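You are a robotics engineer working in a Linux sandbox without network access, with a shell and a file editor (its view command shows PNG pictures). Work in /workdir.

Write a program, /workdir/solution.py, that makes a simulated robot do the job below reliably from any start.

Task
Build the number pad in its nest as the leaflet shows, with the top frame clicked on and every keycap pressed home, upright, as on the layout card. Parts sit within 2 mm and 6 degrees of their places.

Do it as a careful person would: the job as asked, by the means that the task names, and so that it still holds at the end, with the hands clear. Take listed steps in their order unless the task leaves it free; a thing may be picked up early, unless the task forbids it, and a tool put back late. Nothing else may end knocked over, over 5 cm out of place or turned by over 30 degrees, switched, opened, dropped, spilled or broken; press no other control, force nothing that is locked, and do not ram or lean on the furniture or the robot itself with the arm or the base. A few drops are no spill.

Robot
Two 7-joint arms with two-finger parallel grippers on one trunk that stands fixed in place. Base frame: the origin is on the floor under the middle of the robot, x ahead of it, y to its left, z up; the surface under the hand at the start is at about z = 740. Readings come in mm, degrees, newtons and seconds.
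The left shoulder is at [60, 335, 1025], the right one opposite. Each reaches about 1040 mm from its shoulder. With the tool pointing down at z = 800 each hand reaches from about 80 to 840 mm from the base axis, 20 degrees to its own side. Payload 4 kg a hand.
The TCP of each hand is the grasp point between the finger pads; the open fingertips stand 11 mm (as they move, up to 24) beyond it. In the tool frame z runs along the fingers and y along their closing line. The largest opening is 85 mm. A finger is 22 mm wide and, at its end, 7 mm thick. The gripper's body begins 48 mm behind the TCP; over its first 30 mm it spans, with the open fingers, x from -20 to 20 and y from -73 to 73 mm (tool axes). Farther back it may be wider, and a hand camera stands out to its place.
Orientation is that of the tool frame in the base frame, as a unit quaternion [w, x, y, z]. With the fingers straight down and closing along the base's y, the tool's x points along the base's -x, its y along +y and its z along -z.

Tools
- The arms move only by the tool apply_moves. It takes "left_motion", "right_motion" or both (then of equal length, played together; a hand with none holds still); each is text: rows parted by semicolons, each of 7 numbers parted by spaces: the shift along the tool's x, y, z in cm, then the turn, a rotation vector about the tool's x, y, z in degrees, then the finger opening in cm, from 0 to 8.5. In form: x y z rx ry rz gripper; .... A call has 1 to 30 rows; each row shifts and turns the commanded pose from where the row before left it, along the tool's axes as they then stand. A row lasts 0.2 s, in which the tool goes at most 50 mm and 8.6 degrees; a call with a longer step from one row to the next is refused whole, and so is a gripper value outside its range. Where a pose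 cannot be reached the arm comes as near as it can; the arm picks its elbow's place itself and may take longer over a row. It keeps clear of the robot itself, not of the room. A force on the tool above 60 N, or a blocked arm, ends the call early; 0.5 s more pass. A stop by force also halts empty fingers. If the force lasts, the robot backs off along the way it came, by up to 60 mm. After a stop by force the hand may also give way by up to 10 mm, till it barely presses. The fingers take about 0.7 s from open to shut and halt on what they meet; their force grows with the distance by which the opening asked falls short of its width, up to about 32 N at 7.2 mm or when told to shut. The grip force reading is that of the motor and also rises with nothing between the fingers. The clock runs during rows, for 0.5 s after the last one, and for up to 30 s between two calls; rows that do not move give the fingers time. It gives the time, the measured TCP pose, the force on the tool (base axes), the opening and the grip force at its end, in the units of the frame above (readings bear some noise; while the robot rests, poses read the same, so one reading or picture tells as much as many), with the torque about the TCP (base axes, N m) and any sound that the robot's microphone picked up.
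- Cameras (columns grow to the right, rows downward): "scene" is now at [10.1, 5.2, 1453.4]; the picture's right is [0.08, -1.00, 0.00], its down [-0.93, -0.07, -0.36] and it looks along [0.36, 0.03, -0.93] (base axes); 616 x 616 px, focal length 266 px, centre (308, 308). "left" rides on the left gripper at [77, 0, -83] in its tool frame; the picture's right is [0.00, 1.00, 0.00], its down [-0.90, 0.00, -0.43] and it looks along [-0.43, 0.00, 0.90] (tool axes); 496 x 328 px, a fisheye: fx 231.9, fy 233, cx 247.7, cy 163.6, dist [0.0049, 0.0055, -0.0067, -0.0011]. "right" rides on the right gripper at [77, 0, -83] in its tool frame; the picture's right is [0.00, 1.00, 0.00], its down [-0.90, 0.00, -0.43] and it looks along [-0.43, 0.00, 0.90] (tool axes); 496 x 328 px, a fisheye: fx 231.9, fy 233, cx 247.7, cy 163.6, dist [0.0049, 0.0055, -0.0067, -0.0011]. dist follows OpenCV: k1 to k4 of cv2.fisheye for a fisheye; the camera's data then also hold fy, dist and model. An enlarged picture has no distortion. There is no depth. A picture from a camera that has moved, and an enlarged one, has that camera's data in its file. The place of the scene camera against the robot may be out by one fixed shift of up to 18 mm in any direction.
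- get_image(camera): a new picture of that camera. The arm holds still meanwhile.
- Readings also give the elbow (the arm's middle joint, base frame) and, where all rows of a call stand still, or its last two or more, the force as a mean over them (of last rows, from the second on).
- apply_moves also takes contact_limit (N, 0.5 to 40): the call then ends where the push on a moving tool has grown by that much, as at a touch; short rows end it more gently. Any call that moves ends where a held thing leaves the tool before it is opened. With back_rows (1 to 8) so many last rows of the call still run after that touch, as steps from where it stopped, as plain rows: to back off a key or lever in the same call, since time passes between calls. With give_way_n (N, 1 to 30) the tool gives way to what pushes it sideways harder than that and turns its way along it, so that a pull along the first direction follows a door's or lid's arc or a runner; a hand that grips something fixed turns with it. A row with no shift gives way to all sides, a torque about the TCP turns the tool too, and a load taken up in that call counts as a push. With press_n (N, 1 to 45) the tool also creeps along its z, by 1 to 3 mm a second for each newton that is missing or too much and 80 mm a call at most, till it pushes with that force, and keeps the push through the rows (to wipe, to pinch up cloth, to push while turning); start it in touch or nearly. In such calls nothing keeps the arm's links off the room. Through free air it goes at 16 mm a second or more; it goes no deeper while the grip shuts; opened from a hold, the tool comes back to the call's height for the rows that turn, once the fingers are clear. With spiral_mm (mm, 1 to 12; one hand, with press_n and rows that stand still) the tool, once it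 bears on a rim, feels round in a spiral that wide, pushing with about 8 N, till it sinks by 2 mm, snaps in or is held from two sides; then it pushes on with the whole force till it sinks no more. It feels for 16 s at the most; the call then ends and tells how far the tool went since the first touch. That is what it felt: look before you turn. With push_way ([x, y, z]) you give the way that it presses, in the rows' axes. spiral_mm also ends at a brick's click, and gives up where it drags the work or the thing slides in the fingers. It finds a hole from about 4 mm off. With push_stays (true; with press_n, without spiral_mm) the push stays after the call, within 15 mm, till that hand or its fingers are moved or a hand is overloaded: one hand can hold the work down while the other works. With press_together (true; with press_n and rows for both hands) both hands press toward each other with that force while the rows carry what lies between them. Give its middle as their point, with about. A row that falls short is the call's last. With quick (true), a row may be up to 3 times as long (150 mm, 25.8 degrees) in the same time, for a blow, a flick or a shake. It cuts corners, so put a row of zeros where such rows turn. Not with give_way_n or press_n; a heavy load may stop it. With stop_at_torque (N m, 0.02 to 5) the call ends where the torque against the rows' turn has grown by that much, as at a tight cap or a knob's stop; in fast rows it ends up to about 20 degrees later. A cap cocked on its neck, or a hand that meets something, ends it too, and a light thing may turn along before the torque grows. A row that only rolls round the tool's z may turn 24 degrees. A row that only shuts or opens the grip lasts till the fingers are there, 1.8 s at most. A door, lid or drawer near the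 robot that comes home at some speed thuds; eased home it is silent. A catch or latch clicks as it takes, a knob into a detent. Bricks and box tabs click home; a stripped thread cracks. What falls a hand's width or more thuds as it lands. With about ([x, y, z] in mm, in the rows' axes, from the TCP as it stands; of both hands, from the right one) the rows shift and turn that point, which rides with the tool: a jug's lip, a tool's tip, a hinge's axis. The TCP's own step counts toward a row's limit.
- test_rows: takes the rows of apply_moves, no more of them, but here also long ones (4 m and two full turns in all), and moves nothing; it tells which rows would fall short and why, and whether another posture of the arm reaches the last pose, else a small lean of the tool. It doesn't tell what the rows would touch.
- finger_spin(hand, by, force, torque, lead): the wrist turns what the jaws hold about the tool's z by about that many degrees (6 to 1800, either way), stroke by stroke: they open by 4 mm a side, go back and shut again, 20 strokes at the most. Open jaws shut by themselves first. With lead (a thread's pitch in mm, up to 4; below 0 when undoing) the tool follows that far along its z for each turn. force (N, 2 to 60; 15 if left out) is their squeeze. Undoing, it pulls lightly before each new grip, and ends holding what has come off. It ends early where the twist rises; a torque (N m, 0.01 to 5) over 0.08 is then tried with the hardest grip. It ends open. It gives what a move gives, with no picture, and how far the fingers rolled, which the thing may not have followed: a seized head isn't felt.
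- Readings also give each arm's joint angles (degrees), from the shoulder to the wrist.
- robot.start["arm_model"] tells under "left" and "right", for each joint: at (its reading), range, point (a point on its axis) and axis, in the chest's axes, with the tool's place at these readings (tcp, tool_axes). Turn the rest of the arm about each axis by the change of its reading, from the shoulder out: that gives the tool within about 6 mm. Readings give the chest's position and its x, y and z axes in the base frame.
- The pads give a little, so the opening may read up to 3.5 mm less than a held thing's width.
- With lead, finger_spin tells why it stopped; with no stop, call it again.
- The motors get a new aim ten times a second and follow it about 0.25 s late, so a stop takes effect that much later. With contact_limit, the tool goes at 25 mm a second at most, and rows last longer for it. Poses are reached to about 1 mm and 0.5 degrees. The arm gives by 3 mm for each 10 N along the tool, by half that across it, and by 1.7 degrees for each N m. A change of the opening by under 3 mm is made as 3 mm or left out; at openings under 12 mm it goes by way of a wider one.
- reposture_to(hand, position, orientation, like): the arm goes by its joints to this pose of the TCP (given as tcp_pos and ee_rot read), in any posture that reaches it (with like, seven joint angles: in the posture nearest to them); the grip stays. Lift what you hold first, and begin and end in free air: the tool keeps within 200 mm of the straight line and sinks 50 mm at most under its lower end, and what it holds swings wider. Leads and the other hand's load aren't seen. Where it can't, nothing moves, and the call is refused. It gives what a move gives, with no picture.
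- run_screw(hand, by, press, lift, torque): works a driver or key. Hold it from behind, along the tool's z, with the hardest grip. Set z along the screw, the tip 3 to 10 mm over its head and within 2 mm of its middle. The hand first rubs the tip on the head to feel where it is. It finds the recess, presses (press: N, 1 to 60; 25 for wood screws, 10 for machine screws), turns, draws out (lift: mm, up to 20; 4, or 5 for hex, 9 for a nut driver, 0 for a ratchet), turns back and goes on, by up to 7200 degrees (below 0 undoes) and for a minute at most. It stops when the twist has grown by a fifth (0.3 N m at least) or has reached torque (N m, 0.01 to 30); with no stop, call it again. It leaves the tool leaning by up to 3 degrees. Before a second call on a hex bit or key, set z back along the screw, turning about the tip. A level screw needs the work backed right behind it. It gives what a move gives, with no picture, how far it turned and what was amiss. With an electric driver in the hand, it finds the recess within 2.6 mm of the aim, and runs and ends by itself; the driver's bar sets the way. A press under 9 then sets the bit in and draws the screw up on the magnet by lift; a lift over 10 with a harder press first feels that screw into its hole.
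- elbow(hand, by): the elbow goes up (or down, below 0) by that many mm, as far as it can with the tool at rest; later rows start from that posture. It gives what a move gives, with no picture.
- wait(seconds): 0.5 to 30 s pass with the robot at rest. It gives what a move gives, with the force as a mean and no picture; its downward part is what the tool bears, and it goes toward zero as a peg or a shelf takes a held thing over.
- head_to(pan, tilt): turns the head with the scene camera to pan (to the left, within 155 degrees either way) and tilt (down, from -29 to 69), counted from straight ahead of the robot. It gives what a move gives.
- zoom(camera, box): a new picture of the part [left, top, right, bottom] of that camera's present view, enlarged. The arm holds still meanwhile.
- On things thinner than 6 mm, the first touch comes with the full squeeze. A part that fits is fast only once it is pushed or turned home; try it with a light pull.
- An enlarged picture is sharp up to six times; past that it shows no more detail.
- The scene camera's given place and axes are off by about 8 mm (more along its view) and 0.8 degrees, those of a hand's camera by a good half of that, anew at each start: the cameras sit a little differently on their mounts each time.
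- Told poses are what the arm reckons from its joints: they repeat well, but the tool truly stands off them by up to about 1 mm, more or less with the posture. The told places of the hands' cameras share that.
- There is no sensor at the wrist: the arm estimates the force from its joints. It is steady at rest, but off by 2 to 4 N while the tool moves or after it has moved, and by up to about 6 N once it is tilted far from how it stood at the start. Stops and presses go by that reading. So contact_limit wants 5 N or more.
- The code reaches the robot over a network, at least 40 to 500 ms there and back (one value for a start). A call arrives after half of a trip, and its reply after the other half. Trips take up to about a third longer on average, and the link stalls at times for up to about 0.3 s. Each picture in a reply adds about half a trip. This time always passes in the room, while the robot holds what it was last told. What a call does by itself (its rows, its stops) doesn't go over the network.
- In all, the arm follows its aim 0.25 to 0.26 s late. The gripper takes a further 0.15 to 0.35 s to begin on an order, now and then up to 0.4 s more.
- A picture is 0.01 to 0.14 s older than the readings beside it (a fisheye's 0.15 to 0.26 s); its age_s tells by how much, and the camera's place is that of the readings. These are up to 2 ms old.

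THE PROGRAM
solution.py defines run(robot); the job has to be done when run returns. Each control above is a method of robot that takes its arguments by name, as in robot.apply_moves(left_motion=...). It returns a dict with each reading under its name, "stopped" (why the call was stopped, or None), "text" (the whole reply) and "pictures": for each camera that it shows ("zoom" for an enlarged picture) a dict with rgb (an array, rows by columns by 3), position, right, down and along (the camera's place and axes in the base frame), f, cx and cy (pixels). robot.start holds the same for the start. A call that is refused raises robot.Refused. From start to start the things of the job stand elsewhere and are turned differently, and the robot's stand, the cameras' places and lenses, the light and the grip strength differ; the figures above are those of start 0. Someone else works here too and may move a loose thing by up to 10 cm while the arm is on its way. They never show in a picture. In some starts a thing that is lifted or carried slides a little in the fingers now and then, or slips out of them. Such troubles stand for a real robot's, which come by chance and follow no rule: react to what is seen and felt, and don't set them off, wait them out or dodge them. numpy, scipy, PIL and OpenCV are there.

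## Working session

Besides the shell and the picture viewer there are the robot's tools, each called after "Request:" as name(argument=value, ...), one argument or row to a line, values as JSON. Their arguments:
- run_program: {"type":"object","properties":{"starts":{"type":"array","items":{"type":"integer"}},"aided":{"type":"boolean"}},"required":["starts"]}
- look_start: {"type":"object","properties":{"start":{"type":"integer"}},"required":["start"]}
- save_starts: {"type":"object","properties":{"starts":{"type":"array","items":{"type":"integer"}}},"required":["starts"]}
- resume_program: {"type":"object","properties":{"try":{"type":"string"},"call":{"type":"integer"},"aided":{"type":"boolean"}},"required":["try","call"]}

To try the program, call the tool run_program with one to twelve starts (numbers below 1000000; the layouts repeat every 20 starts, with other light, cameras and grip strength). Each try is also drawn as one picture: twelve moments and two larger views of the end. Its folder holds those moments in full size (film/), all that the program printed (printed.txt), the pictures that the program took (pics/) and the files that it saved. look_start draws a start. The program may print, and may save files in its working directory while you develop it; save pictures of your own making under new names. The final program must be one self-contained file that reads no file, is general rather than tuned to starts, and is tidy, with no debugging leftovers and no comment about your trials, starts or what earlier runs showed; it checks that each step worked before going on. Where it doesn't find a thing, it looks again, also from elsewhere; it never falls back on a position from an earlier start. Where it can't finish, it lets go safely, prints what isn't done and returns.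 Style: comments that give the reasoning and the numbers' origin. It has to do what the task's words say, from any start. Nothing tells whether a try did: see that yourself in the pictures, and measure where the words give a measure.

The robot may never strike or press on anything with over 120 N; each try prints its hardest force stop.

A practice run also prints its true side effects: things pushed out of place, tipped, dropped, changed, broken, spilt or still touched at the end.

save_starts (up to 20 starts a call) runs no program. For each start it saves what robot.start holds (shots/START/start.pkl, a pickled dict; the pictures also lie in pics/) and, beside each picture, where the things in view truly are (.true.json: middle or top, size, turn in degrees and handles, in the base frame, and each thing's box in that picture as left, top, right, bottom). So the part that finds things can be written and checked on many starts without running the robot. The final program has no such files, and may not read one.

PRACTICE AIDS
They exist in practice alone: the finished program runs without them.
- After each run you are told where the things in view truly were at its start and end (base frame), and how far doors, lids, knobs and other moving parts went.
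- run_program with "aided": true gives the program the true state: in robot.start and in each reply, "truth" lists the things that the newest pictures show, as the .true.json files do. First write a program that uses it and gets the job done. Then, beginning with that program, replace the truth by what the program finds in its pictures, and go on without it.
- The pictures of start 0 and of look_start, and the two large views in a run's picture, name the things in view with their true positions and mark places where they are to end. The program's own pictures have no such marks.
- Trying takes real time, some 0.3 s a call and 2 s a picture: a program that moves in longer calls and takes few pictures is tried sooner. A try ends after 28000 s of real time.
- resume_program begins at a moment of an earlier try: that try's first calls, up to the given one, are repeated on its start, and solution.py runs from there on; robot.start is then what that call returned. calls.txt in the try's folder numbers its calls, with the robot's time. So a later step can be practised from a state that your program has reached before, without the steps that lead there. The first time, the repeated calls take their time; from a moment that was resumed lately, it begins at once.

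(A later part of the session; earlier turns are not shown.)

```bash
cd /workdir; sed -n 265,525p src/70_job.py
```

```text
            if not self.pick_layer(arm, layer, self.layer_grasp(arm, layer, T, half_turn)):
                self.push_layer(layer, T)
                break
            self.place_layer(arm, layer, np.linalg.inv(arm.tool) @ T)
            T = raised(arm.nest, layer.seat)
        return False

    @staticmethod
    def pick_layer(arm, layer, grasp):
        """Returns False if the fingers can't get low enough beside it."""
        highest = grasp[2, 3] + layer.tips[1] - layer.tips[0]
        arm.travel(grasp @ pose((0, 0, -14)))
        arm.lower(grasp, row_mm=4)
        # At times the rubber sheet squashes instead of bearing the grip. A new grip mostly
        # mends that; else 3 mm more give the 2 N that are enough to carry it.
        for more in (0, 0, 0, 3):
            if arm.tool[2, 3] < highest:
                arm.set_grip(layer.width - layer.squeeze - more, holding=True, still=3)
            # The tips swing down as they close. If they meet something then, they lift the hand.
            if arm.tool[2, 3] >= highest or arm.opening > layer.width + 2:
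                break
            if more or arm.opening > layer.width - 1:
                return True
            arm.set_grip(layer.width + 12)
        arm.set_grip(layer.width + 12)
        arm.move(arm.aim @ pose((0, 0, -14)))
        arm.rise()
        return False

    def place_layer(self, arm, layer, held):
        # It is carried low, just over the pins and the other parts, so that a slip does little.
        hover = raised(arm.nest, PINS + 10) @ np.linalg.inv(held)
        arm.go(raised(arm.aim, max(0, hover[2, 3] - arm.aim[2, 3])), row_mm=15)
        for _ in range(3):
            arm.go(hover, still=2)
            if not arm.squeezes:
                print('the %s: it is not in the fingers' % layer.name)
                break
            picture = arm.look(arm.nest[:3, 3] + [0, 0, PINS], 85)
            expected = arm.tool @ held
            guesses = [expected @ nudge([0, 0, 0, 0, pitch, 0]) for pitch in (0, -5, 5)]
            T, agreement = self.fit_layer(picture, layer, search(picture, layer.shape, guesses, 10, 0.8)[0][1],
                                          [4, 3, 3, 2, 6, 3], (3, 1.5, 0.8, 0.6), expected, arm.tool[:3, :3])
            # A squashed sheet is narrower than its model, so its pose at the grip has to do.
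            if agreement > 0.65 and arm.opening > layer.width - 1:
                held = np.linalg.inv(arm.tool) @ T
            picture.hide(apply(arm.tool @ held, layer.body * [1.04, 1.06, 1]))
            nest = self.refit_nest(arm, picture, NEST)
            arm.go(raised(nest, PINS + 2) @ np.linalg.inv(held), still=1)
            # Down till the fingertips are all but on the floor, or the frame on the walls.
            # Fingers that hold it off its middle miss the gaps and end on the walls.
            goal = raised(nest, layer.seat + 1) @ np.linalg.inv(held)
            lowest = FLOOR if abs(held[0, 3]) < 4 else RIM
            goal = raised(goal, max(0, nest[2, 3] + lowest + 0.5 + tip_reach(layer.width) - goal[2, 3]))
            if arm.lower(goal, row_mm=2) < 2.5:
                break
        arm.set_grip(layer.width + 9)
        arm.rise()

    def push_layer(self, layer, T):
        """Push a fallen layer lengthwise toward the table's near edge, where the fingers can get under it."""
        if not self.loose:
            self.survey()
        start, half = flat(*T[:2, 3], self.nest[2, 3], wrap(yaw_of(T), 180)), layer.body[:, 0].max()
        leans = apply(T, layer.body[:4])[:, 2].max() > start[2, 3] + 4
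        if leans:
            # What it leans on is under its higher side, so the fingers keep to the lower one.
            # Every other time they take its very edge, in case something stands in their way.
            self.pushes += 1
            opening, aside = 6, (7 if self.pushes % 2 else 22) * np.sign(T[:3, 2] @ start[:3, 1])
            ends = [start @ pose((-np.clip(T[0, 3] - self.mat.edge_at(T[1, 3]) - 30, 0, 60), 0, 0))]
        else:
            opening, aside, ends = 30, 0, self.mat.ways_out(start, self.loose)
        for end, arm, half_turn in product(ends, self.arms, (0, 180)):
            # The fingers' sides push, 11 mm from their middle; they come down 6 mm behind its far end.
            first, last = (tool_at(at @ flat(half + 11 + gap, aside, 0, half_turn), opening)
                           for at, gap in ((start, 6), (end, 0)))
            if arm.effort([arm.above(first), first, last, self.layer_grasp(arm, layer, end, half_turn)]) < np.inf:
                break
        else:
            raise Mishap('out of reach')
        way = np.linspace(first[:3, 3], apply(end, (-25, 0, 0)), 30)
        for cap in self.loose:
            if min(cap.distance(point) for point in way) < 42:
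                self.move_aside(cap)
                return
        depth = max(apply(T, (half * np.sign(T[0, 0]), 0, 0))[2] - start[2, 3] - 4, -2)
        self.use(arm).travel(arm.above(first), grip=opening)
        arm.go(raised(first, 36))
        height = depth + arm.lower(raised(first, depth), row_mm=4)
        if height > 1.5 and leans:
            # Bearing down here might drag the loose parts rest along.
            arm.move(raised(last, height + 1), row_mm=5, contact_limit=10)
        else:
            if height > 1.5:
                # With no room behind it, it is drawn by its face; it follows part of the way.
                face = pose(-35 * start[:3, 0]) @ first
                arm.move(raised(face, height + 1), row_mm=5, contact_limit=10)
                arm.lower(face)
            # The tips have to bear on the mat to catch an edge of 1 mm.
            arm.move(last, row_mm=5, press_n=4, contact_limit=20)
        arm.move(pose((4, 0, 4)) @ arm.aim)
        arm.rise()

    @staticmethod
    def refit_nest(arm, picture, shape):
        """The nest as reckoned in this posture, which may differ from others by a millimetre."""
        nest, agreement = fit(picture, shape, arm.nest, [1.0, 1.0, 0.3, 0.15, 0.15, 0.4], (1.8, 0.9, 0.5))
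        return nest if agreement > 0.4 else arm.nest

    def press(self, arm, place, forces):
        """Press with shut fingers on that place of the nest; returns whether a snap was heard."""
        top = arm.nest @ place
        yaw = yaw_of(top) + 90 * round((yaw_of(arm.tool @ DOWN) - yaw_of(top)) / 90)
        start = tool_at(flat(*top[:3, 3], yaw), 0)
        if arm.grip > 0:
            arm.set_grip(0)
        for force in forces:
            arm.go(raised(start, 4))
            before = len(arm.heard)
            arm.move(still=10, press_n=force)
            snapped = 'snap' in arm.heard[before:]
            arm.move(raised(start, 20))
            if snapped:
                break
        arm.rise()
        return snapped

    # Finding the keycaps

    def seated(self):
        return tuple(name for name in KEYS if name in self.done)

    def on_pad(self, point):
        return (np.abs(apply(np.linalg.inv(self.nest), point))[:2] < [53, 34]).all()

    def cap_at(self, picture, table, tint, pixel):
        """What the blob at this pixel is as a cap, judged by what it would lie on."""
        if self.on_pad(picture.onto(pixel, table + FRAME_TOP + 10)):
            cap = identify_cap(picture, tint, pixel, table + FRAME_TOP, 6)
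        elif self.mat.room_at(picture.onto(pixel, table + 10)) > 8:
            cap = identify_cap(picture, tint, pixel, table, 0)
            return cap if cap.score > DOUBTFUL else cap._replace(name=None, tilt=None)
        else:
            cap = identify_cap(picture, tint, pixel, table + 6, 6)
            # The lowest level but the table, in a hole of the carrier, is 4 mm up.
            if cap.level < table + 2:
                cap = identify_cap(picture, tint, pixel, table, 0)
        return cap if cap.score > CLEAR else cap._replace(name=None, tilt=None)

    def caps_in(self, picture, nest, place, radius, tints=tuple(INK_TINTS)):
        """The loose caps round that place, best first."""
        keys = [apply(self.seat(np.eye(4), name), CAP_BODY * [1.15, 1.15, 1]) for name in self.seated()]
        for corners in BOLT_TABS + keys:
            picture.hide(apply(nest, corners))
        caps, table = [], nest[2, 3]
        for tint in tints:
            for pixel, strength in blobs(picture, np.r_[place[:2], table], radius, tint):
                # The cards beyond the mat show drawings of caps, and the nest has glints; those never change.
                point = picture.onto(pixel, table + 10)
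                on_mat, changed = self.mat.holds(point), self.mat.changed_at(point)
                if on_mat or changed:
                    cap = self.cap_at(picture, table, tint, pixel)
                    if cap.tilt is not None or on_mat and strength > 0.45 and (changed or self.mat.room_at(point) > 14):
                        caps.append(cap)
        return distinct(cap for cap in caps if cap.score > CLEAR or all(cap.distance(p) > 20 for p in self.phantoms))

    def note(self, caps):
        """Take newly seen caps into the list of loose ones, in place of older accounts."""
        self.loose = caps + [old for old in self.loose if not any(old.rivals(cap) for cap in caps)]

    def forget(self, cap):
        self.loose = [other for other in self.loose if other.distance(cap.middle) > 14]

    def candidate(self, name):
        """The cap to move next for that key: one in the way on the pad, its own, or else a
        tipped one of its colour, which shows no name."""
        def failures(cap):
            return sum(cap.distance(snag.grasp[:3, 3]) < 20 for snag in self.snags)

        caps = [cap for cap in self.loose if cap.name or failures(cap) < 6]
        choice = ([cap for cap in caps if self.on_pad(cap.middle)] or [cap for cap in caps if cap.name == name]
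                  or [cap for cap in caps if not cap.name and cap.tint == CAP_TINTS[name]])
        return max(choice, key=lambda cap: cap.score - 0.1 * failures(cap), default=None)

    def survey(self):
        """Look for the caps that aren't in yet: on the mat tile by tile, beyond it where something
        has changed, and then with the hands, which see behind things."""
        wanted = [name for name in KEYS if name not in self.done]
        self.mat = Mat(self.overview(self.nest[:3, 3], Mat.HALF), self.nest, self.mat and self.mat.first)
        tiles = [(x, y) for y in (110, -130, -370) for x in (-110, 110)]
        stages = [(self.scene_views(tiles, 130), 170), (self.scene_views([(-110, 350), (110, 350)], 130), 170),
                  (self.scene_views(self.mat.newcomers()[:5], 130), 40),
                  (self.hand_views([(0, 0)], 90, (0, 90, 180)), 90), (self.hand_views(tiles, 150), 150)]
        self.loose = []
        for views, radius in stages:
            for place, picture in views:
                self.loose = distinct(self.loose + self.caps_in(picture, self.nest, place, radius))
                if set(wanted) <= {cap.name for cap in self.loose}:
                    return True
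            # Enough of each colour, and the next one among them?
            enough = Counter(cap.tint for cap in self.loose) >= Counter(CAP_TINTS[name] for name in wanted)
            if enough and self.candidate(wanted[0]):
                break
        return True

    def view_cap(self, arm, cap):
        """The cap at that place as the hand camera shows it."""
        self.forget(cap)
        seen = self.caps_in(arm.look(cap.middle, 52), arm.nest, cap.middle, 48, (cap.tint,))
        seen = [other for other in seen if other.distance(cap.middle) < 28]
        if not seen:
            if cap.score < CLEAR:
                self.phantoms.append(cap.middle)
            raise Mishap('not where it was')
        self.note(seen)
        return min(seen, key=lambda other: other.distance(cap.middle))

    # Moving the keycaps

    def grasps(self, cap):
        """Lists of ways to take this cap, the better lists first."""
        yaw = np.degrees(np.arctan2(-cap.pose[0, 1], cap.pose[1, 1]))
        quarters = (0, 90, 180, 270)

        def grasps(height, yaws, width, turn_up=0, leans=(0,)):
            # A finger is wider than a cap. Set off its middle, it passes what the cap lies against.
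            middle = (*cap.middle[:2], cap.level + height)
            return [Grasp(flat(*middle, yaw + a) @ nudge([aside, 0, 0, 0, lean, 0]), width, turn_up)
                    for aside, a, lean in product((0, -5, 5) if turn_up == 0 else (0,), yaws, leans)]

        # When all else fails it is taken deep and carried to the free spot, to drop into some rest.
        anyhow = grasps(5, range(0, 360, 45), ANYHOW)
        if cap.tilt is None:
            return [anyhow]
        if cap.tilt == UPRIGHT:
            # The shallow grip for the hole needs a sure level, which only the table gives.
            # Beyond the upright hand's reach the hand leans, and brings the cap nearer first.
            sure = cap.name and cap.level < self.nest[2, 3] + 2 and TOP_FRAME.name in self.done
            return [grasps(CAP_HEIGHT - CAP_GRIP_DEPTH, quarters, NEAR_TOP, None) if sure else [],
                    *(grasps(11.5, quarters, NEAR_TOP + 0.5, 0, {-lean, lean}) for lean in (0, 12, 24)), anyhow]
        # A tipped cap is taken across the axis it tips about, just above the carrier's height, and
        # set down one resting pose further up. That leans the hand by 48 degrees, camera uppermost.
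        # Where that can't be done, the cap is first brought to the free spot as it lies.
        at_spot = self.spot is not None and cap.distance(self.spot) < 15
        if cap.tilt != ON_TOP:
            return [grasps(11.5, [180], SKIRT, LEANING if cap.tilt == LEANING else ON_SIDE - LEANING),
                    [] if at_spot else grasps(11.5, (0, 180), SKIRT, 0, (0, -15, 15)), anyhow]
        # From its top onto its side takes another 30 degrees at the grip, and so the free spot's room.
        return [grasps(7.5, quarters, SKIRT, 78, [-30]) if at_spot else grasps(12, quarters, STEM), [], anyhow]

    def risk(self, cap, arm, grasp, width):
        """What speaks against this grasp, in rows: things close by, and its own earlier failure."""
        outer = self.clear_of(width) / 2 + 4
        pads = apply(grasp, [(x, y, tip_reach(width)) for x in (-8, 8) for y in (-outer, outer)])
        cost = 6 * cap.distance(pads.mean(0)) + sum(2 * max(0, 8 - self.mat.room_at(pad)) for pad in pads)
        # The case is the one wall that a cap may lie against.
        fingers = apply(np.linalg.inv(self.nest) @ grasp, [(x, y, tip_reach(width)) for x in (-11, 0, 11)
                                                           for y in (-outer - 7, 4 - outer, outer - 4, outer + 7)])
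        cost += 200 * max(0, (FRAME[4] + [1, 1, FRAME_TOP - 9] - np.abs(fingers)).min(1).max())
        others = [other.middle for other in self.loose if not other.rivals(cap)]
```

```bash
cd /workdir; cat src/50_robot.py src/60_mat.py
```

```text
# --------------------------------------------------------------------- robot

class Mishap(Exception):
    """A step went wrong in a way that another attempt may mend."""


class Camera:
    """Takes enlarged pictures of a place. `error` is its measured misplacement on its carrier."""

    def __init__(self, robot, name, data, carrier=np.eye(4)):
        self.robot, self.name, self.data = robot, name, data
        self.mount = np.linalg.inv(carrier) @ camera_pose(data)
        self.error = np.eye(4)

    def look(self, point, radius, carrier=np.eye(4)):
        p = apply(np.linalg.inv(carrier @ self.error @ self.mount), point)
        size, aside = np.array(self.data['rgb'].shape[1::-1]), np.hypot(*p[:2]) + 1e-6
        if self.data.get('model') == 'fisheye':
            offset, half = np.arctan2(aside, p[2]), np.arctan(radius / np.linalg.norm(p))
        else:
            offset, half = aside / p[2], radius / p[2]
        # Enlarging more than six times shows no more detail.
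        half = int(np.clip(self.data['f'] * half, size.max() / 12, size.min() / 2))
        middle = np.array([self.data['cx'], self.data['cy']]) + self.data['f'] * offset * p[:2] / aside
        column, row = np.clip(middle, half, size - half).astype(int).tolist()
        reply = self.robot.zoom(camera=self.name, box=[column - half, row - half, column + half, row + half])
        return Picture(reply['pictures']['zoom'], carrier @ self.error @ np.linalg.inv(carrier))


class Arm:
    """One arm: its readings, its camera, a joint model to plan with, and its moves."""

    ROW_MM, ROW_DEG = 48.0, 8.3      # just under the longest row allowed
    JOINT_MARGIN = np.array([8, 8, 8, 2, 8, 5, 10])

    def __init__(self, robot, side):
        self.robot, self.side, self.readings = robot, side, robot.start
        self.sign = 1 if side == 'left' else -1
        self.model = {k: np.array(v) for k, v in robot.start['arm_model'][side].items()}
        self.chest = pose(robot.start['chest position'], np.array(robot.start['chest axes']).T)
        self.shoulder = apply(self.chest, self.model['point'][1])
        self.camera = Camera(robot, side, robot.start['pictures'][side], self.tool)
        self.aim, self.grip = self.tool, min(85.0, self.opening)      # as last commanded
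        # Beside the work and above all of it, where the arm hides nothing from the scene camera.
        # Any nearer, the upper arm would stand upright, with two of its joints in line.
        self.parking = flat(400, self.sign * 450, TABLE_Z + 260, self.sign * 45) @ DOWN
        self.parked_joints = None
        # The nest as this arm reckons it; its z is the table's.
        self.nest = flat(0, 0, TABLE_Z)
        self.holding = False
        self.heard = ''

    @property
    def tool(self):
        w, x, y, z = self.readings[self.side + '_ee_rot']
        return pose(self.readings[self.side + '_tcp_pos'], Rotation.from_quat([x, y, z, w]).as_matrix())

    @property
    def opening(self):
        return self.readings[self.side + '_opening']

    @property
    def squeezes(self):
        """Whether the fingers, at rest and not shut, bear on something. Empty ones read no force."""
        return self.readings[self.side + '_finger_force'] > 1.5

    @property
    def joints(self):
        return np.array(self.readings[self.side + '_joint angles'], float)

    @property
    def table(self):
        return self.nest[2, 3]

    def look(self, point, radius):
        """A picture of that place, with the fingers masked."""
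        picture = self.camera.look(point, radius, self.tool)
        tip, gap = tip_reach(self.opening), self.opening / 2
        for side in (-1, 1):
            root = rectangle(23, 22, tip - 38, 0, side * (gap + 11))
            picture.hide(apply(self.tool, np.vstack([rectangle(23, 8, tip + 0.5, 0, side * (gap + 4)), root])))
            picture.hide(apply(self.tool, np.vstack([root * [1.5, 1, 1], rectangle(40, 75, -48, 0, side * 37)])))
        return picture

    # Planning

    def forward(self, q):
        """Tool pose, Jacobian (mm and radians) and elbow place at these joint angles."""
        T, points, axes = self.chest, [], []
        spins = Rotation.from_rotvec(self.model['axis'] * (q - self.model['at'])[:, None], degrees=True)
        for point, axis, R in zip(self.model['point'], self.model['axis'], spins.as_matrix()):
            points.append(apply(T, point))
            axes.append(T[:3, :3] @ axis)
            T = T @ pose(point - R @ point, R)
        T = T @ pose(self.model['tcp'], self.model['tool_axes'].T)
        return T, np.hstack([np.cross(axes, T[:3, 3] - np.array(points)), axes]).T, points[3]

    def between(self, A, B, extra_turns=0, bow=0.0, row_mm=ROW_MM):
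        """Poses, a row apart, from A to B. The roll may go the long way round, and the path
        may bow away from the shoulder, near which the elbow cannot fold far enough."""
        relative = Rotation.from_matrix(A[:3, :3].T @ B[:3, :3])
        quat = relative.as_quat()
        roll = wrap(np.degrees(2 * np.arctan2(quat[2], quat[3])))
        lean = rotvec(relative.as_matrix() @ turn('z', -roll))
        roll += 360 * extra_turns
        shift = B[:3, 3] - A[:3, 3]
        outward = (A[:3, 3] + shift / 2 - self.shoulder) * [1, 1, 0]
        outward *= bow / np.linalg.norm(outward)
        rows = max((np.linalg.norm(shift) + np.pi * bow) / row_mm, np.hypot(np.linalg.norm(lean), roll) / self.ROW_DEG)
        # Long moves start and end on a half step, which lets the arm settle sooner.
        steps = np.ones(int(rows) + 1) if rows < 1.5 else np.r_[0.5, np.ones(int(rows)), 0.5]
        return [pose(A[:3, 3] + s * shift + np.sin(np.pi * s) * outward,
                     A[:3, :3] @ nudge(np.r_[0, 0, 0, s * lean])[:3, :3] @ turn('z', s * roll))
                for s in np.cumsum(steps) / steps.sum()]

    def follow(self, q, path):
        """Joint angles after the path, or None if it nears a joint's end or drops the elbow."""
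        low, high = (self.model['range'] + self.JOINT_MARGIN[:, None] * [1, -1]).T
        low, high = np.minimum(low, q), np.maximum(high, q)
        weight = np.array([1, 1, 1, 300, 300, 300.0])
        for goal in path:
            for _ in range(8):
                T, J, elbow = self.forward(q)
                miss = weight * np.r_[goal[:3, 3] - T[:3, 3], np.radians(rotvec(goal[:3, :3] @ T[:3, :3].T))]
                if np.linalg.norm(miss) < 1:
                    break
                J = J * weight[:, None]
                q = np.clip(q + np.degrees(J.T @ np.linalg.solve(J @ J.T + 100 * np.eye(6), miss)), low, high)
            else:
                return None
            if elbow[2] < TABLE_Z + 250:
                return None
        return q

    def route(self, q, A, B, row_mm=ROW_MM):
        """(poses, joint angles at the end) of the shortest way from A to B, or None."""
        for bow in (0, 90) if apart(A, B) > 100 else (0,):
            for path in sorted((self.between(A, B, turns, bow, row_mm) for turns in (0, -1, 1)), key=len)[:2]:
                end = self.follow(q, path[1::2] + path[-1:])
                if end is not None:
                    return path, end
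        return None

    def effort(self, poses):
        """Rows needed to pass through these poses in turn; infinite if the arm cannot."""
        q, here, rows = self.joints, self.tool, 0
        for goal in poses:
            # Far over the middle, the wrist would come within 200 mm of the other, parked hand.
            over = -self.sign * apply(goal, (0, 0, -200))[1]
            way = self.route(q, here, goal) if over < 230 else None
            if way is None:
                return np.inf
            q, here, rows = way[1], goal, rows + len(way[0])
            # A nearly straight arm has little left for corrections.
            rows += max(0.0, 35 - q[3]) + max(0.0, over - 130) / 3
            # Near the trunk the arm swerves by itself, into postures that this model doesn't foresee.
            rows += 2 * max(0.0, 190 - np.hypot(*self.forward(q)[2][:2]))
        return rows

    # Moving

    def move(self, goal=None, grip=None, row_mm=ROW_MM, still=0, **options):
        """Go to `goal`, then stand for `still` rows. Returns whether a touch ended the move."""
        self.grip = self.grip if grip is None else grip
        path = []
        if goal is not None:
            way = self.route(self.joints, self.aim, goal, row_mm)
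            path = way[0] if way else self.between(self.aim, goal, row_mm=row_mm)
        steps = [step_of(np.linalg.inv(A) @ B) for A, B in zip([self.aim] + path, path)] + [np.zeros(6)] * still
        rows = [' '.join('%.4f' % v for v in (*step[:3] / 10, *step[3:], self.grip / 10)) for step in steps]
        for first in range(0, len(rows), 30):
            motion = {self.side + '_motion': ';'.join(rows[first:first + 30])}
            self.readings = self.robot.apply_moves(**motion, **options)
            self.heard += ' '.join(re.findall(r'heard:.*', self.readings['text']))
            if stop := self.readings['stopped']:
                break
        # Rows count from the commanded pose, which isn't told. Each move misses it by some 0.4 mm
        # at random, so a small miss says little about it; one of 2 mm or degrees is taken in full.
        if stop or 'press_n' in options:
            self.aim = self.tool
        elif goal is not None:
            miss = step_of(np.linalg.inv(goal) @ self.tool)
            self.aim = goal @ nudge(miss * np.clip(np.abs(miss) / 2, 0.25, 1))
        if stop and 'left the tool' in stop:
            # The move goes on; the caller then feels whether anything is still held.
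            return self.move(goal, None, row_mm, still, **options)
        if stop and not options:
            raise Mishap(stop)
        return bool(stop)

    def go(self, goal, **options):
        """Move through free air and make sure that the tool arrives."""
        for _ in range(3):
            self.move(goal, **options)
            if np.abs(step_of(np.linalg.inv(goal) @ self.tool)).max() < 2.5:
                return
        raise Mishap('the %s arm fell short' % self.side)

    def lower(self, goal, row_mm=3.0):
        """Move slowly, ending at a touch. Returns how far above `goal` the tool stands."""
        self.move(goal, row_mm=row_mm, contact_limit=6)
        return self.tool[2, 3] - goal[2, 3]

    def set_grip(self, opening, holding=False, still=1):
        self.holding = holding
        self.move(grip=opening, still=still)

    def above(self, T):
        """T raised to the height at which fingers and load pass over the finished pad."""
        return raised(T, max(0.0, self.table + 86 - T[2, 3]))

    def rise(self, **options):
        if self.tool[2, 3] < self.table + 80:
            self.move(self.above(self.aim), **options)

    def travel(self, goal, **options):
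        """Up, across and down to `goal`."""
        if apart(self.tool, goal) > 10:
            self.rise()
            if self.route(self.joints, self.tool, self.above(goal)) is None:
                raise Mishap('the %s arm has no way there' % self.side)
            if goal[2, 3] < self.table + 80:
                self.move(self.above(goal))
        self.go(goal, **options)

    def park(self):
        if np.linalg.norm((self.tool - self.parking)[:3, 3]) > 10:
            self.rise()
            if self.route(self.joints, self.tool, self.parking) is None:
                self.reset_posture()
            else:
                self.move(self.parking)
        if self.parked_joints is None:
            self.parked_joints = self.joints

    def reset_posture(self):
        """Park by the joints, in the posture of the first parking: the elbow drifts over many moves."""
        self.move(raised(self.tool, self.parking[2, 3] - self.tool[2, 3]))
        x, y, z, w = Rotation.from_matrix(self.parking[:3, :3]).as_quat().tolist()
        like = self.model['at'] if self.parked_joints is None else self.parked_joints
        self.readings = self.robot.reposture_to(hand=self.side, position=self.parking[:3, 3].tolist(),
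                                                orientation=[w, x, y, z], like=like.tolist())
        self.aim = self.tool


# ----------------------------------------------------------------------- mat

class Mat:
    """A plan of the work mat from one scene picture: how far it reaches, where it is bare,
    and what has changed since the `first` plan."""

    HALF, STEP = 600, 4.0

    def __init__(self, picture, nest, first=None):
        self.centre, self.first = nest[:3, 3], first or self
        grid = picture.grid(pose(self.centre), self.HALF, self.STEP)
        self.rgb = sample(cv2.GaussianBlur(picture.rgb, (0, 0), 1.2), grid)
        self.changes = (np.abs(np.log((self.rgb + 25) / (self.first.rgb + 25))).max(2) > 0.15).astype(np.uint8)
        ticks = np.arange(-self.HALF, self.HALF + 1, self.STEP)
        self.points = self.centre[:2] + np.stack(np.meshgrid(ticks, ticks, indexing='ij'), -1)
        # Round the nest the mat's colour is the commonest. Its sheen shifts red more than blue
        # against green; shadows keep its hue, but so does the far darker floor.
        near = np.abs(ticks) < 180
        colour = np.log(self.rgb + 5) @ [[1, 0, 0], [-1, 1, -1], [0, 0, 1]]
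        bare = (np.abs(colour - np.median(colour[near][:, near], (0, 1))) < [0.3, 0.7, 0.17]).all(2).astype(np.uint8)
        _, patches, stats, _ = cv2.connectedComponentsWithStats(cv2.morphologyEx(bare, cv2.MORPH_OPEN, np.ones((3, 3))))
        bare = (patches == 1 + stats[1:, cv2.CC_STAT_AREA].argmax()).astype(np.uint8)
        # Closing by 44 mm wipes out the keycaps, which are tracked one by one.
        bare = cv2.morphologyEx(bare, cv2.MORPH_CLOSE, cv2.getStructuringElement(cv2.MORPH_ELLIPSE, (11, 11)))
        outline = max(cv2.findContours(bare, cv2.RETR_EXTERNAL, cv2.CHAIN_APPROX_SIMPLE)[0], key=cv2.contourArea)
        self.area = cv2.fillPoly(np.zeros_like(bare), [outline], 1)
        self.room = self.STEP * cv2.distanceTransform(np.pad(bare, 1), cv2.DIST_L2, 5)[1:-1, 1:-1]
        # What cuts into the mat behind the nest is the leaflet and the layout card.
        cards = cv2.dilate(1 - self.area, np.ones((3, 3))) * np.outer(ticks > 80, np.abs(ticks) < 400)
        self.cards = self.STEP * cv2.distanceTransform(cards, cv2.DIST_L2, 5)

    def cell(self, point):
        cell = np.round((point[:2] - self.centre[:2] + self.HALF) / self.STEP).astype(int)
        return tuple(np.clip(cell, 0, len(self.area) - 1))

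    def holds(self, point):
        """Whether the point lies on the mat or on something that lies on it. The cards stand outside."""
        return bool(self.area[self.cell(point)])

    def room_at(self, point):
        """Distance to the mat's edge or to the nearest thing larger than a keycap."""
        return self.room[self.cell(point)]

    def depth_in_cards(self, point):
        """How far the point lies behind a card's face, which leans back by 28 degrees."""
        return self.cards[self.cell(point - [0.5 * (point[2] - self.centre[2]), 0, 0])]

    def changed_at(self, point):
        """Whether anything has changed within 20 mm, by which a raised thing shifts in the plan."""
        i, j = self.cell(point)
        return self.changes[max(i - 5, 0):i + 6, max(j - 5, 0):j + 6].sum() > 5

    def newcomers(self):
        """Offsets from the nest of cap-sized changes beyond the mat, nearest first."""
        _, _, stats, middles = cv2.connectedComponentsWithStats(self.changes * (1 - self.area))
        offsets = [self.STEP * middle[::-1] - self.HALF for (_, _, width, height, area), middle in zip(stats, middles)
                   if area > 8 and max(width, height) < 14]
        return sorted(offsets, key=np.linalg.norm)

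    def room_among(self, caps):
        """The room in each cell, with these caps counted too."""
        return np.min([self.room] + [np.linalg.norm(self.points - cap.middle[:2], axis=2) - 10 for cap in caps], 0)

    def free_spot(self, caps, near):
        """A bare place with room for a leaning hand."""
        merit = np.minimum(self.room_among(caps), 55) - 0.04 * np.linalg.norm(self.points - near, axis=2)
        return self.points[np.unravel_index(merit.argmax(), merit.shape)]

    def edge_at(self, y):
        """The x of the mat's near edge, which is the table's."""
        column = self.cell(np.array([0, y]))[1]
        return np.median(self.points[self.area[:, column - 10:column + 11].argmax(0), 0, 0]) - self.STEP / 2

    def ways_out(self, start, caps):
        """Poses at the near edge to push a layer to from `start`, the best first."""
        room, (x, y, z), ends = self.room_among(caps), start[:3, 3], []
        # It follows two fingers on any way within 20 degrees of its length. It should end square
        # to the edge, with its middle 11 mm inside so that it doesn't tip over.
        for bearing in np.clip(yaw_of(start) + np.arange(-20, 21, 4), -60, 60):
            goal = y - (x - self.edge_at(y)) * np.tan(np.radians(bearing))
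            ends.append(flat(self.edge_at(goal) + 11, goal, z, bearing - np.clip(bearing, -20, 20)))

        def cost(end):
            way = np.linspace(start[:2, 3], end[:2, 3] + (20, 0), 30)
            crowding = np.mean([max(0, 45 - room[self.cell(point)]) ** 2 for point in way])
            return crowding + 20 * abs(yaw_of(end)) + 0.1 * abs(end[1, 3] - y)

        return sorted(ends, key=cost)
```

```bash
cd /workdir; cat src/30_vision.py src/40_parts.py
```

```text
# -------------------------------------------------------------------- vision
# Everything is found the same way: the edges of a small model are projected into a
# picture, slid over it for the best match, then fitted to a fraction of a pixel.

# Each edge is looked for in the tint that is higher on its inner side. Only steps in a
# tint count, never its level, so brightness and colour cast hardly matter.
TINTS = {
    'light': lambda r, g, b: (r + g + b) / 3,
    'dark': lambda r, g, b: -(r + g + b) / 3,
    'white': lambda r, g, b: np.minimum(r, np.minimum(g, b)),
    'red': lambda r, g, b: r - np.maximum(g, b),
    'green': lambda r, g, b: g - np.maximum(r, b),
    'blue': lambda r, g, b: b,
    'not red': lambda r, g, b: np.maximum(g, b) - r,
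}
# Steps alone would let white on the teal mat pass for red, so a part must also show its own
# colour. These tests are ratios, with room for the cameras' casts; the orange nest fails them all.
COLOURS = {
    'white': lambda r, g, b: np.maximum(r, np.maximum(g, b)) < 1.3 * np.minimum(r, np.minimum(g, b)),
    'red': lambda r, g, b: (r > 1.5 * b) & (r * b > 1.7 * g * g),
    'green': lambda r, g, b: g > 1.2 * np.maximum(r, b),
    'blue': lambda r, g, b: (b > 1.04 * np.maximum(r, g)) & (r > 0.53 * b),      # paler than the carrier
}
FAINTEST_EDGE = 2.0      # grey levels a pixel; the cameras' grain stays under this


def sample(image, pixels):
    pixels = pixels.astype(np.float32)
    return cv2.remap(image, pixels[..., 0], pixels[..., 1], cv2.INTER_LINEAR, borderMode=cv2.BORDER_CONSTANT)


def camera_pose(data):
    return pose(data['position'], np.array([data['right'], data['down'], data['along']]).T)


class Picture:
    """An undistorted picture with its camera, and a mask of what isn't hidden in it."""

    def __init__(self, data, correction=np.eye(4)):
        self.rgb = data['rgb'].astype(np.float32)
        self.camera = correction @ camera_pose(data)
        self.f, self.centre = data['f'], np.array([data['cx'], data['cy']]) - 0.5
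        self.clear = np.pad(np.ones(np.array(self.rgb.shape[:2]) - 8, np.uint8), 4)
        self.tints = {}

    def project(self, points):
        p = (points - self.camera[:3, 3]) @ self.camera[:3, :3]
        return self.centre + self.f * p[..., :2] / np.maximum(p[..., 2:], 1.0)

    def onto(self, pixels, z):
        """Where the rays through these pixels meet the level z."""
        xy = (np.asarray(pixels, float) - self.centre) / self.f
        rays = np.concatenate([xy, np.ones_like(xy[..., :1])], -1) @ self.camera[:3, :3].T
        return self.camera[:3, 3] + rays * (z - self.camera[2, 3]) / rays[..., 2:]

    def scale(self, point):
        """Pixels a millimetre at that point."""
        return self.f / np.linalg.norm(point - self.camera[:3, 3])

    def tint(self, name):
        if name not in self.tints:
            self.tints[name] = TINTS[name](*cv2.split(cv2.GaussianBlur(self.rgb, (0, 0), 0.9)))
        return self.tints[name]

    def shows(self, colour, pixels):
        """Which of these pixels have that colour."""
        return COLOURS[colour](*cv2.split(sample(cv2.GaussianBlur(self.rgb, (0, 0), 0.9), pixels)))

    def hide(self, corners):
        """Mask the convex thing with these corners."""
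        cv2.fillConvexPoly(self.clear, cv2.convexHull(self.project(corners).astype(np.int32)), 0)

    def grid(self, T, half, step):
        """Pixels of a square grid on the xy plane of T: rows along its x, columns along its y."""
        ticks = np.arange(-half, half + step / 2, step)
        x, y = np.meshgrid(ticks, ticks, indexing='ij')
        return self.project(apply(T, np.stack([x, y, 0 * x], -1)))


def rectangle(length, width, z, x=0.0, y=0.0):
    """Corners, clockwise as seen from above."""
    return np.array([(x + a * length / 2, y + b * width / 2, z) for a, b in ((1, 1), (1, -1), (-1, -1), (-1, 1))])


def block(length, width, bottom, top, x=0.0, y=0.0):
    return np.vstack([rectangle(length, width, bottom, x, y), rectangle(length, width, top, x, y)])


def disc(diameter, z, x, y):
    angles = np.radians(np.arange(0, -360, -30))
    return np.c_[x + diameter / 2 * np.cos(angles), y + diameter / 2 * np.sin(angles), np.full(12, z)]


def round_about(ring, spacing):
    """Evenly spaced points on a closed polygon, and its direction at each."""
    sides = np.roll(ring, -1, 0) - ring
    lengths = np.linalg.norm(sides, axis=1)
    ends = np.cumsum(lengths)
    count = max(4, round(ends[-1] / spacing))
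    way = (np.arange(count) + 0.5) * ends[-1] / count
    side = np.searchsorted(ends, way)
    directions = sides[side] / lengths[side, None]
    return ring[side] + directions * (way - ends[side] + lengths[side])[:, None], directions


class Shape:
    """Convex solids, seen by their outlines, and flat marks on top; each has its tint."""

    def __init__(self, spacing, solids=(), marks=()):
        self.spacing, self.solids = spacing, solids
        self.marks = [(tint, *np.hstack([round_about(ring, spacing / 2) for ring in rings])) for tint, rings in marks]

    def edges(self, picture, T):
        """A list of (tint, points, their pixels, outward normals in the picture)."""
        found, outlines = list(self.marks), []
        for tint, corners in self.solids:
            pixels = picture.project(apply(T, corners)).astype(np.float32)
            hull = cv2.convexHull(pixels, returnPoints=False)[:, 0]
            outlines.append((tint, corners[hull], pixels[hull]))
        for tint, ring, _ in outlines:
            points, directions = round_about(ring, self.spacing)
            pixels = picture.project(apply(T, points))
            keep = np.ones(len(points), bool)
            for other_tint, other_ring, hull in outlines:
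                if other_tint == tint and other_ring is not ring:
                    # Solids of one tint merge: no edge shows where they overlap.
                    sides, offsets = np.roll(hull, -1, 0) - hull, pixels[:, None] - hull
                    keep &= (sides[:, 0] * offsets[..., 1] < sides[:, 1] * offsets[..., 0]).any(1)
            found.append((tint, points[keep], directions[keep]))
        edges = []
        for tint, points, directions in found:
            if len(points):
                pixels = picture.project(apply(T, points))
                along = picture.project(apply(T, points + 0.1 * directions)) - pixels
                edges.append((tint, points, pixels, along[:, ::-1] * [1, -1] / np.linalg.norm(along, axis=1)[:, None]))
        return edges


def search(picture, shape, poses, reach, step):
    """Slide each pose up to `reach` along x and y; returns (score 0..1, pose), best first.

    The work is done on a level plan of the picture, where sliding is a shift of an array.
    """
    centre = poses[0][:3, 3]
    edges = [shape.edges(picture, T) for T in poses]
    plans = [[(tint, picture.onto(pixels, centre[2]), picture.onto(pixels + normals[:, ::-1] * [-1, 1], centre[2]))
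              for tint, _, pixels, normals in e] for e in edges]
    shifts = round(reach / step)
    cells = shifts + 2 + int(max(np.abs(p - centre).max() for e in plans for _, p, _ in e) / step)
    grid = picture.grid(pose(centre), cells * step, step)
    blur = 0.6 * step * picture.scale(centre)
    clear = cv2.erode(sample(picture.clear, grid), np.ones((3, 3)))
    slopes, responses, results = {}, {}, []

    def response(tint, sector):
        """How much each cell looks like an edge that faces this one of 16 ways."""
        if tint not in slopes:
            plan = sample(cv2.GaussianBlur(picture.tint(tint), (0, 0), blur), grid)
            dx, dy = np.gradient(plan)
            # Strong edges count no more than fair ones, and edges askew count little.
            slopes[tint] = np.arctan2(-dy, -dx), clear * np.tanh(np.hypot(dx, dy) / (2.5 * FAINTEST_EDGE)) ** 2
        if (tint, sector) not in responses:
            way, strength = slopes[tint]
            facing = np.maximum(np.cos(way - sector * np.pi / 8), 0) ** 6
            responses[tint, sector] = (strength * facing).astype(np.float32)
        return responses[tint, sector]

    for T, plan_edges in zip(poses, plans):
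        total, count = np.zeros((2 * shifts + 1,) * 2, np.float32), 0
        for tint, points, ahead in plan_edges:
            along = ahead - points
            sectors = np.round(np.arctan2(along[:, 0], -along[:, 1]) * 8 / np.pi).astype(int) % 16
            corners = np.round((points - centre)[:, :2] / step).astype(int) + cells - shifts
            for sector, (i, j) in zip(sectors, corners):
                total += response(tint, sector)[i:i + len(total), j:j + len(total)]
            count += len(points)
        best = np.array(np.unravel_index(total.argmax(), total.shape))
        results.append((total.max() / count, pose((*(best - shifts) * step, 0)) @ T))
    return sorted(results, key=lambda result: -result[0])


def match_edges(picture, shape, T, reach):
    """Model points that have an edge within `reach` mm, with that edge's pixel and normal;
    and the number of points that were in sight."""
    span = int(reach * picture.scale(T[:3, 3])) + 2
    offsets = np.arange(-span, span + 1)
    matches, in_sight = [], 0
    for tint, points, pixels, normals in shape.edges(picture, T):
        lines = pixels[:, None] + offsets[:, None] * normals[:, None]
        profile = sample(picture.tint(tint), lines)
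        fall = (profile[:, :-2] - profile[:, 2:]) / 2
        before, peak, after = fall[:, :-2], fall[:, 1:-1], fall[:, 2:]
        # Of several edges the strongest wins, with a lean toward the nearest.
        merit = peak * (peak >= before) * (peak > after) / (1 + (offsets[2:-2] / span) ** 2)
        row, k = np.arange(len(points)), merit.argmax(1)
        before, peak, after = before[row, k], peak[row, k], after[row, k]
        offset = offsets[2:-2][k] + (after - before) / np.maximum(2 * (2 * peak - before - after), 1e-3)
        seen = sample(picture.clear, lines).all(1)
        good = seen & (merit[row, k] > FAINTEST_EDGE)
        matches.append(np.c_[points, pixels + offset[:, None] * normals, normals][good])
        in_sight += seen.sum()
    return np.vstack(matches), in_sight


def fit(picture, shape, T, doubt, reaches=(2.0, 1.0, 0.6), prior=None, axes=np.eye(3)):
    """Fit the pose to the picture's edges; returns it and the share of edges in sight that agree.

    `doubt` tells how far it may lie from `prior`: mm along and degrees about the three `axes`.
    """
    prior = T if prior is None else prior
    doubt = np.array(doubt, float) + 1e-4
    x = np.r_[(T - prior)[:3, 3] @ axes, rotvec(T[:3, :3] @ prior[:3, :3].T) @ axes]
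    scale = picture.scale(T[:3, 3])

    def moved(x):
        return pose(prior[:3, 3] + axes @ x[:3], axes @ nudge(x)[:3, :3] @ axes.T @ prior[:3, :3])

    def misses(x):
        return ((picture.project(apply(moved(x), matches[:, :3])) - matches[:, 3:5]) * matches[:, 5:]).sum(1) / scale

    for reach in reaches:
        matches, in_sight = match_edges(picture, shape, moved(x), reach)
        if len(matches) < 12:
            return moved(x), 0.0
        for _ in range(4):
            miss = misses(x)
            J = np.array([(misses(x + d) - miss) / 0.01 for d in 0.01 * np.eye(6)]).T
            # Stray edges fade out. Neighbouring points share their errors, so all of them
            # together count as some 25 readings good to half a pixel.
            weights = 25 / len(miss) * (2 * scale) ** 2 / (1 + (miss / (reach / 3)) ** 2) ** 2
            x = x - np.linalg.solve(J.T * weights @ J + np.diag(doubt ** -2), J.T * weights @ miss + x / doubt ** 2)
    return moved(x), float(np.sum(np.abs(misses(x)) < 0.2 + 0.6 / scale) / in_sight)


# --------------------------------------------------------------------- parts
# Sizes are measured in the hand cameras' pictures. In each part's frame x points to the end
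# with the pins, which is the top of the keypad, and z up.

# Keys as printed on the layout card, in the leaflet's order: row by row from the pins' end.
KEYS = ['7', '8', '9', '4', '5', '6', '1', '2', '3', '0', 'DEL', 'ENT']
HOLES = {name: (21.0 - 19 * (i // 3), 19.0 - 19 * (i % 3)) for i, name in enumerate(KEYS)}

# Heights over the table: the nest's plate, the case's floor, rim and pins, the finished pad's
# frame and keys, and the pedestals of the parts rest.
PLATE, FLOOR, RIM, PINS, FRAME_TOP, KEY_TOP, PEDESTAL = 8.0, 15.0, 21.7, 28.0, 30.0, 41.0, 17.0

# The nest's frame lies on the table under the plate. The plate is 140 x 120 with bevelled edges.
PLATE_SOLID = ('red', block(139.2, 119.2, 0, PLATE))
NEST = Shape(4, [PLATE_SOLID])
CONTACTS = Shape(2, marks=[('light', [rectangle(9.5, 1.7, FLOOR, 40.8, 3.05 * i) for i in range(-3, 4)])])
BOLT_TABS = [block(26, 26, 0, 12, 0, y) for y in (-71, 71)]

# A layer's frame lies in the middle of its underside. `squeeze` is how far the opening asked
# falls short of its width. `tips` is the fingertips' height over the underside, as meant and at the most.
Layer = namedtuple('Layer', 'name colour shape body width squeeze tips seat')
SHEET, FRAME = block(94, 57, 0, 1), block(100, 63, 0, 9)
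MEMBRANE = Layer('green membrane', 'green', Shape(3, [('green', SHEET)], [
    ('white', [disc(6.3, 1, *hole) for hole in HOLES.values()]),
    ('dark', [disc(6, 1, 39.1, y) for y in (-19, 19)])]), SHEET, 57, 2.5, (-3.5, -1.5), FLOOR)
DOME_SHEET = Layer('blue dome sheet', 'blue', Shape(3, [('blue', SHEET)], [
    ('dark', [disc(6, 1, 39.1, y) for y in (-19, 19)])]), SHEET, 57, 2.5, (-3.5, -1.5), FLOOR + 1)
TOP_FRAME = Layer('top frame', None, Shape(3, marks=[
    ('dark', [rectangle(8.2, 8.2, 9, *hole) for hole in HOLES.values()] + [disc(5.7, 9, 39.5, y) for y in (-19, 19)]),
    ('green', [disc(4.8, 9, 40.8, 0)])]), FRAME, 63, 8, (2, 6.5), FRAME_TOP - 9)
LAYERS = [MEMBRANE, DOME_SHEET, TOP_FRAME]
# How a layer may lie, as (level, roll, pitch): mostly flat and as high as the pedestals and the case's
# floor; else flat at another level; else it leans on something, with no corner far under the table.
LAYER_RESTS = [[(PEDESTAL, 0, 0)], [(level, 0, 0) for level in (24, 8, 0)],
               [(level, roll, pitch) for level in (PEDESTAL, 26, 8) for roll in (-26, -12, 0, 12, 26)
                for pitch in range(-24, 25, 6) if 0.5 * abs(roll) + 0.8 * abs(pitch) < level + 6]]

# A keycap's frame lies in the middle of its top: a tapered body on a square stem.
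CAP_HEIGHT = 17.5
CAP_BODY = np.vstack([rectangle(15.15, 15.15, 0), rectangle(17.85, 17.85, -10.1)])
CAP_STEM = block(7, 7, -CAP_HEIGHT, -10.1)
CAP_CORNERS = np.vstack([CAP_BODY, CAP_STEM])
CAP_MIDDLE = np.array([0, 0, -5.2])
# It rests on its stem, on the edges of stem and skirt, on a side, or on its top.
UPRIGHT, LEANING, ON_SIDE, ON_TOP = 0, 48, 97, 180
CAP_TINTS = {name: {'DEL': 'red', 'ENT': 'green'}.get(name, 'white') for name in KEYS}
INK_TINTS = {'white': 'dark', 'red': 'white', 'green': 'white'}

# Outlines of the legends as right,up in tenths of a mm from the top's middle. All are underlined.
LEGENDS = {
    '0': '-6,-31 -17,-27 -26,-16 -29,-6 -30,19 -26,43 -19,52 -7,58 4,58 16,54 22,47 28,30 29,5 26,-12 20,-22 '
         '9,-30 / 11,-11 14,20 10,38 4,45 -2,46 -7,44 -13,35 -15,6 -10,-15 -5,-18 3,-19',
    '1': '-25,-32 -28,-28 -26,-20 -11,-20 -5,-16 -6,40 -10,42 -24,33 -27,36 -26,44 -7,57 7,58 11,55 11,-15 14,-19 '
         '30,-20 32,-24 31,-31',
    '2': '-30,-30 -31,-20 -26,-11 10,24 13,31 11,41 3,46 -8,44 -14,34 -28,35 -27,44 -19,54 -8,58 3,59 16,56 26,48 '
         '29,32 26,21 -7,-10 -10,-16 29,-18 29,-31',
    '3': '-7,-31 -20,-27 -26,-22 -31,-11 -29,-7 -20,-6 -10,-16 1,-19 8,-17 13,-10 14,-2 8,5 -6,8 -10,11 -7,20 '
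         '3,21 9,26 11,31 10,40 2,45 -6,45 -18,35 -27,35 -30,39 -22,52 -6,58 6,58 18,53 24,47 27,39 25,25 15,14 '
         '28,3 30,-3 28,-16 21,-26 4,-31',
    '4': '7,-29 7,-18 3,-13 -28,-13 -35,-9 -34,0 2,56 8,58 19,58 22,55 22,5 25,0 33,-2 35,-5 33,-12 23,-15 22,-29 '
         '18,-32 / -1,-1 6,2 7,33 5,36 0,34 -19,3 -17,0',
    '5': '0,-31 -13,-30 -25,-24 -30,-16 -29,-10 -18,-9 -7,-18 3,-18 10,-14 15,-5 12,8 3,16 -6,15 -16,10 -26,10 '
         '-29,13 -28,52 -24,58 22,59 25,55 23,48 -6,47 -13,42 -14,30 -11,26 7,28 15,26 26,18 29,11 29,-13 24,-21 '
         '15,-28',
    '6': '-7,-31 -18,-26 -28,-13 -31,0 -31,26 -26,42 -18,52 -3,58 14,56 22,50 26,42 25,39 14,37 6,44 -3,45 -10,39 '
         '-14,31 -15,21 -13,18 -2,24 14,24 24,17 29,8 30,-5 26,-18 18,-27 7,-32 / 12,-11 13,3 7,12 -3,13 -12,7 '
         '-14,-4 -6,-18 2,-19',
    '7': '-17,-23 -11,0 13,43 -29,45 -31,56 -28,58 29,58 30,44 8,6 2,-12 0,-30 -2,-32 -16,-32',
    '8': '-10,-31 -21,-27 -28,-19 -31,-11 -29,5 -18,15 -29,29 -28,43 -22,52 -10,57 15,55 23,50 28,40 26,27 16,15 '
         '29,2 29,-15 20,-27 7,-31 / 11,29 11,40 5,46 -6,47 -13,38 -12,27 -4,20 4,21 / 13,-13 13,2 6,9 -6,9 -14,1 '
         '-15,-11 -8,-20 4,-21',
    '9': '-12,-31 -20,-27 -28,-14 -17,-10 -9,-17 2,-18 11,-8 12,6 9,7 -3,2 -17,3 -28,14 -31,27 -27,47 -20,55 '
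         '-8,58 8,58 16,53 25,41 29,27 28,1 24,-14 12,-28 -2,-31 / 5,14 11,21 12,34 4,44 -5,46 -14,38 -15,24 '
         '-9,15 -1,12',
    'DEL': '-40,-9 -60,-7 -59,34 -38,35 -24,27 -21,8 -29,-5 / -31,7 -31,18 -37,26 -48,28 -51,24 -51,2 -48,-2 '
           '-40,-2 / -13,-8 -13,34 20,33 18,28 -4,26 -3,18 16,17 19,12 16,10 -3,9 -4,0 20,-2 20,-9 / 30,-8 30,34 '
           '38,33 39,0 59,-2 62,-4 60,-9',
    'ENT': '-60,-7 -59,35 -26,34 -27,28 -50,27 -49,18 -29,17 -27,12 -31,10 -48,10 -51,2 -48,-1 -26,-2 -26,-8 / '
           '40,-7 40,25 27,29 28,35 60,35 63,33 61,28 50,26 47,-8 / 8,-6 -7,19 -9,-7 -17,-7 -16,35 -5,34 11,7 '
           '13,33 20,34 19,-9',
}


def legend_rings(name):
    rings = [np.array([corner.split(',') for corner in ring.split()], float) / 9.95
             for ring in LEGENDS[name].split('/')]
    return [np.c_[ring[:, 1], -ring[:, 0], np.zeros(len(ring))] for ring in rings] + [rectangle(1.1, 6.2, 0, -5.5)]


@cache
def cap_shape(tint, name=None):
    marks = [(INK_TINTS[tint], legend_rings(name))] if name else []
    return Shape(1.2, [(tint, CAP_BODY), (tint, CAP_STEM)], marks)


@cache
def pad_shape(seated):
    """The pad with these keys in. Their legends take over from the holes and edges that they hide."""
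    marks = [('dark', [rectangle(8.2, 8.2, FRAME_TOP, *HOLES[name])]) for name in KEYS if name not in seated]
    marks += [(INK_TINTS[CAP_TINTS[name]], [ring + (*HOLES[name], KEY_TOP) for ring in legend_rings(name)])
              for name in seated]
    return Shape(3, [PLATE_SOLID], marks)


@cache
def legend_image(name):
    """The legend on a grid of 0.25 mm that reaches 6.5 mm from the middle, slightly blurred."""
    fine = np.zeros((265, 265), np.uint8)
    cv2.fillPoly(fine, [np.round(132 + 20 * ring[:, 1::-1]).astype(np.int32) for ring in legend_rings(name)], 255)
    return cv2.GaussianBlur(fine.astype(np.float32), (0, 0), 7)[2::5, 2::5]


def legend_match(picture, T, name, slack=0.75):
    """Correlation of this legend with the top of a cap within `slack` mm of T."""
    top = sample(picture.tint(INK_TINTS[CAP_TINTS[name]]), picture.grid(T, 6.5 + slack, 0.25))
    return float(cv2.matchTemplate(top, legend_image(name), cv2.TM_CCOEFF_NORMED).max())


def resting(point, R):
    """A cap, turned by R, that rests on the level of `point` with its middle over it."""
    return pose(point - np.r_[(R @ CAP_MIDDLE)[:2], (CAP_CORNERS @ R.T)[:, 2].min()], R)


class Cap(namedtuple('Cap', 'name tint tilt pose score')):
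    """A loose keycap as seen. Only an upright one has a name, and its pose then reads upright.
    One that fits no resting pose, as when it leans on something, has no tilt and a rough place."""

    @property
    def middle(self):
        return apply(self.pose, CAP_MIDDLE)

    @property
    def level(self):
        return apply(self.pose, CAP_CORNERS)[:, 2].min()

    def distance(self, point):
        return float(np.linalg.norm(self.middle[:2] - point[:2]))

    def rivals(self, other):
        """Whether the two are accounts of one cap."""
        return self.distance(other.middle) < 14 or self.name is not None and self.name == other.name


def blobs(picture, centre, radius, tint):
    """(pixel, strength 0..1) of the cap-sized patches of this colour within `radius` of `centre`."""
    grid = picture.grid(raised(pose(centre), 12), radius, 1.0)
    plan = np.clip(sample(picture.tint(tint) * picture.clear, grid), 0, 255) * picture.shows(tint, grid)
    # A cap stands out from its surroundings, which the median gives.
    around = cv2.medianBlur(plan.astype(np.uint8), 51)
    if tint == 'white':
        # It is twice as bright as the picture at large, or more; the grey frame 1.4 times at most.
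        excess = np.clip((plan / np.maximum(around, np.median(picture.tint(tint)) + 1) - 1.35) / 0.5, 0, 1)
    else:
        excess = np.clip((plan - around) / 35, 0, 1)
    strength = cv2.GaussianBlur(excess, (0, 0), 5)
    for i, j in np.argwhere((strength == cv2.dilate(strength, np.ones((15, 15)))) & (strength > 0.25)):
        patch = np.s_[max(i - 12, 0):i + 13, max(j - 12, 0):j + 13]
        yield np.tensordot(excess[patch], grid[patch]) / excess[patch].sum(), strength[i, j]


def identify_cap(picture, tint, pixel, level, level_doubt):
    """The best account of the blob at this pixel as a cap at rest. Its size tells its level.

    A sharp outline scores 0.7 to 0.95, and a clear legend adds up to 0.3.
    """
    shape, doubt = cap_shape(tint), [2 + level_doubt, 2 + level_doubt, level_doubt, 0, 0, 6]
    best = Cap(None, tint, None, resting(picture.onto(pixel, level + 11) - [0, 0, 11], np.eye(3)), 0.0)
    for tilt in (UPRIGHT, LEANING, ON_SIDE, ON_TOP):
        height = 9 if tilt > LEANING else 12
        point = picture.onto(pixel, level + height) - [0, 0, height]
        yaws = range(0, 360 if tilt in (LEANING, ON_SIDE) else 90, 9)
        score, T = search(picture, shape, [resting(point, turn('z', yaw) @ turn('y', tilt)) for yaw in yaws], 6, 0.6)[0]
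        if score < 0.3:
            continue
        T, agreement = fit(picture, shape, T, doubt, (1.5, 0.8, 0.6))
        name, sight = None, picture.camera[:3, 3] - T[:3, 3]
        if T[:3, 2] @ sight > 0.45 * np.linalg.norm(sight):
            # The top faces the camera, so a legend has to show on it.
            match, key, quarter = max((legend_match(picture, T @ flat(0, 0, 0, quarter), key), key, quarter)
                                      for key in KEYS if CAP_TINTS[key] == tint for quarter in (0, 90, 180, 270))
            score += 2 * (match - 0.7)
            if tilt == UPRIGHT and match > 0.7:
                name, T = key, fit(picture, cap_shape(tint, key), T @ flat(0, 0, 0, quarter), doubt, (0.6,))[0]
        if (score + agreement) / 2 > best.score:
            best = Cap(name, tint, tilt, T, (score + agreement) / 2)
    return best


def distinct(caps):
    """Of several accounts of one cap, keep the best."""
    kept = []
    for cap in sorted(caps, key=lambda cap: -cap.score):
        if not any(cap.rivals(other) for other in kept):
            kept.append(cap)
    return kept
```

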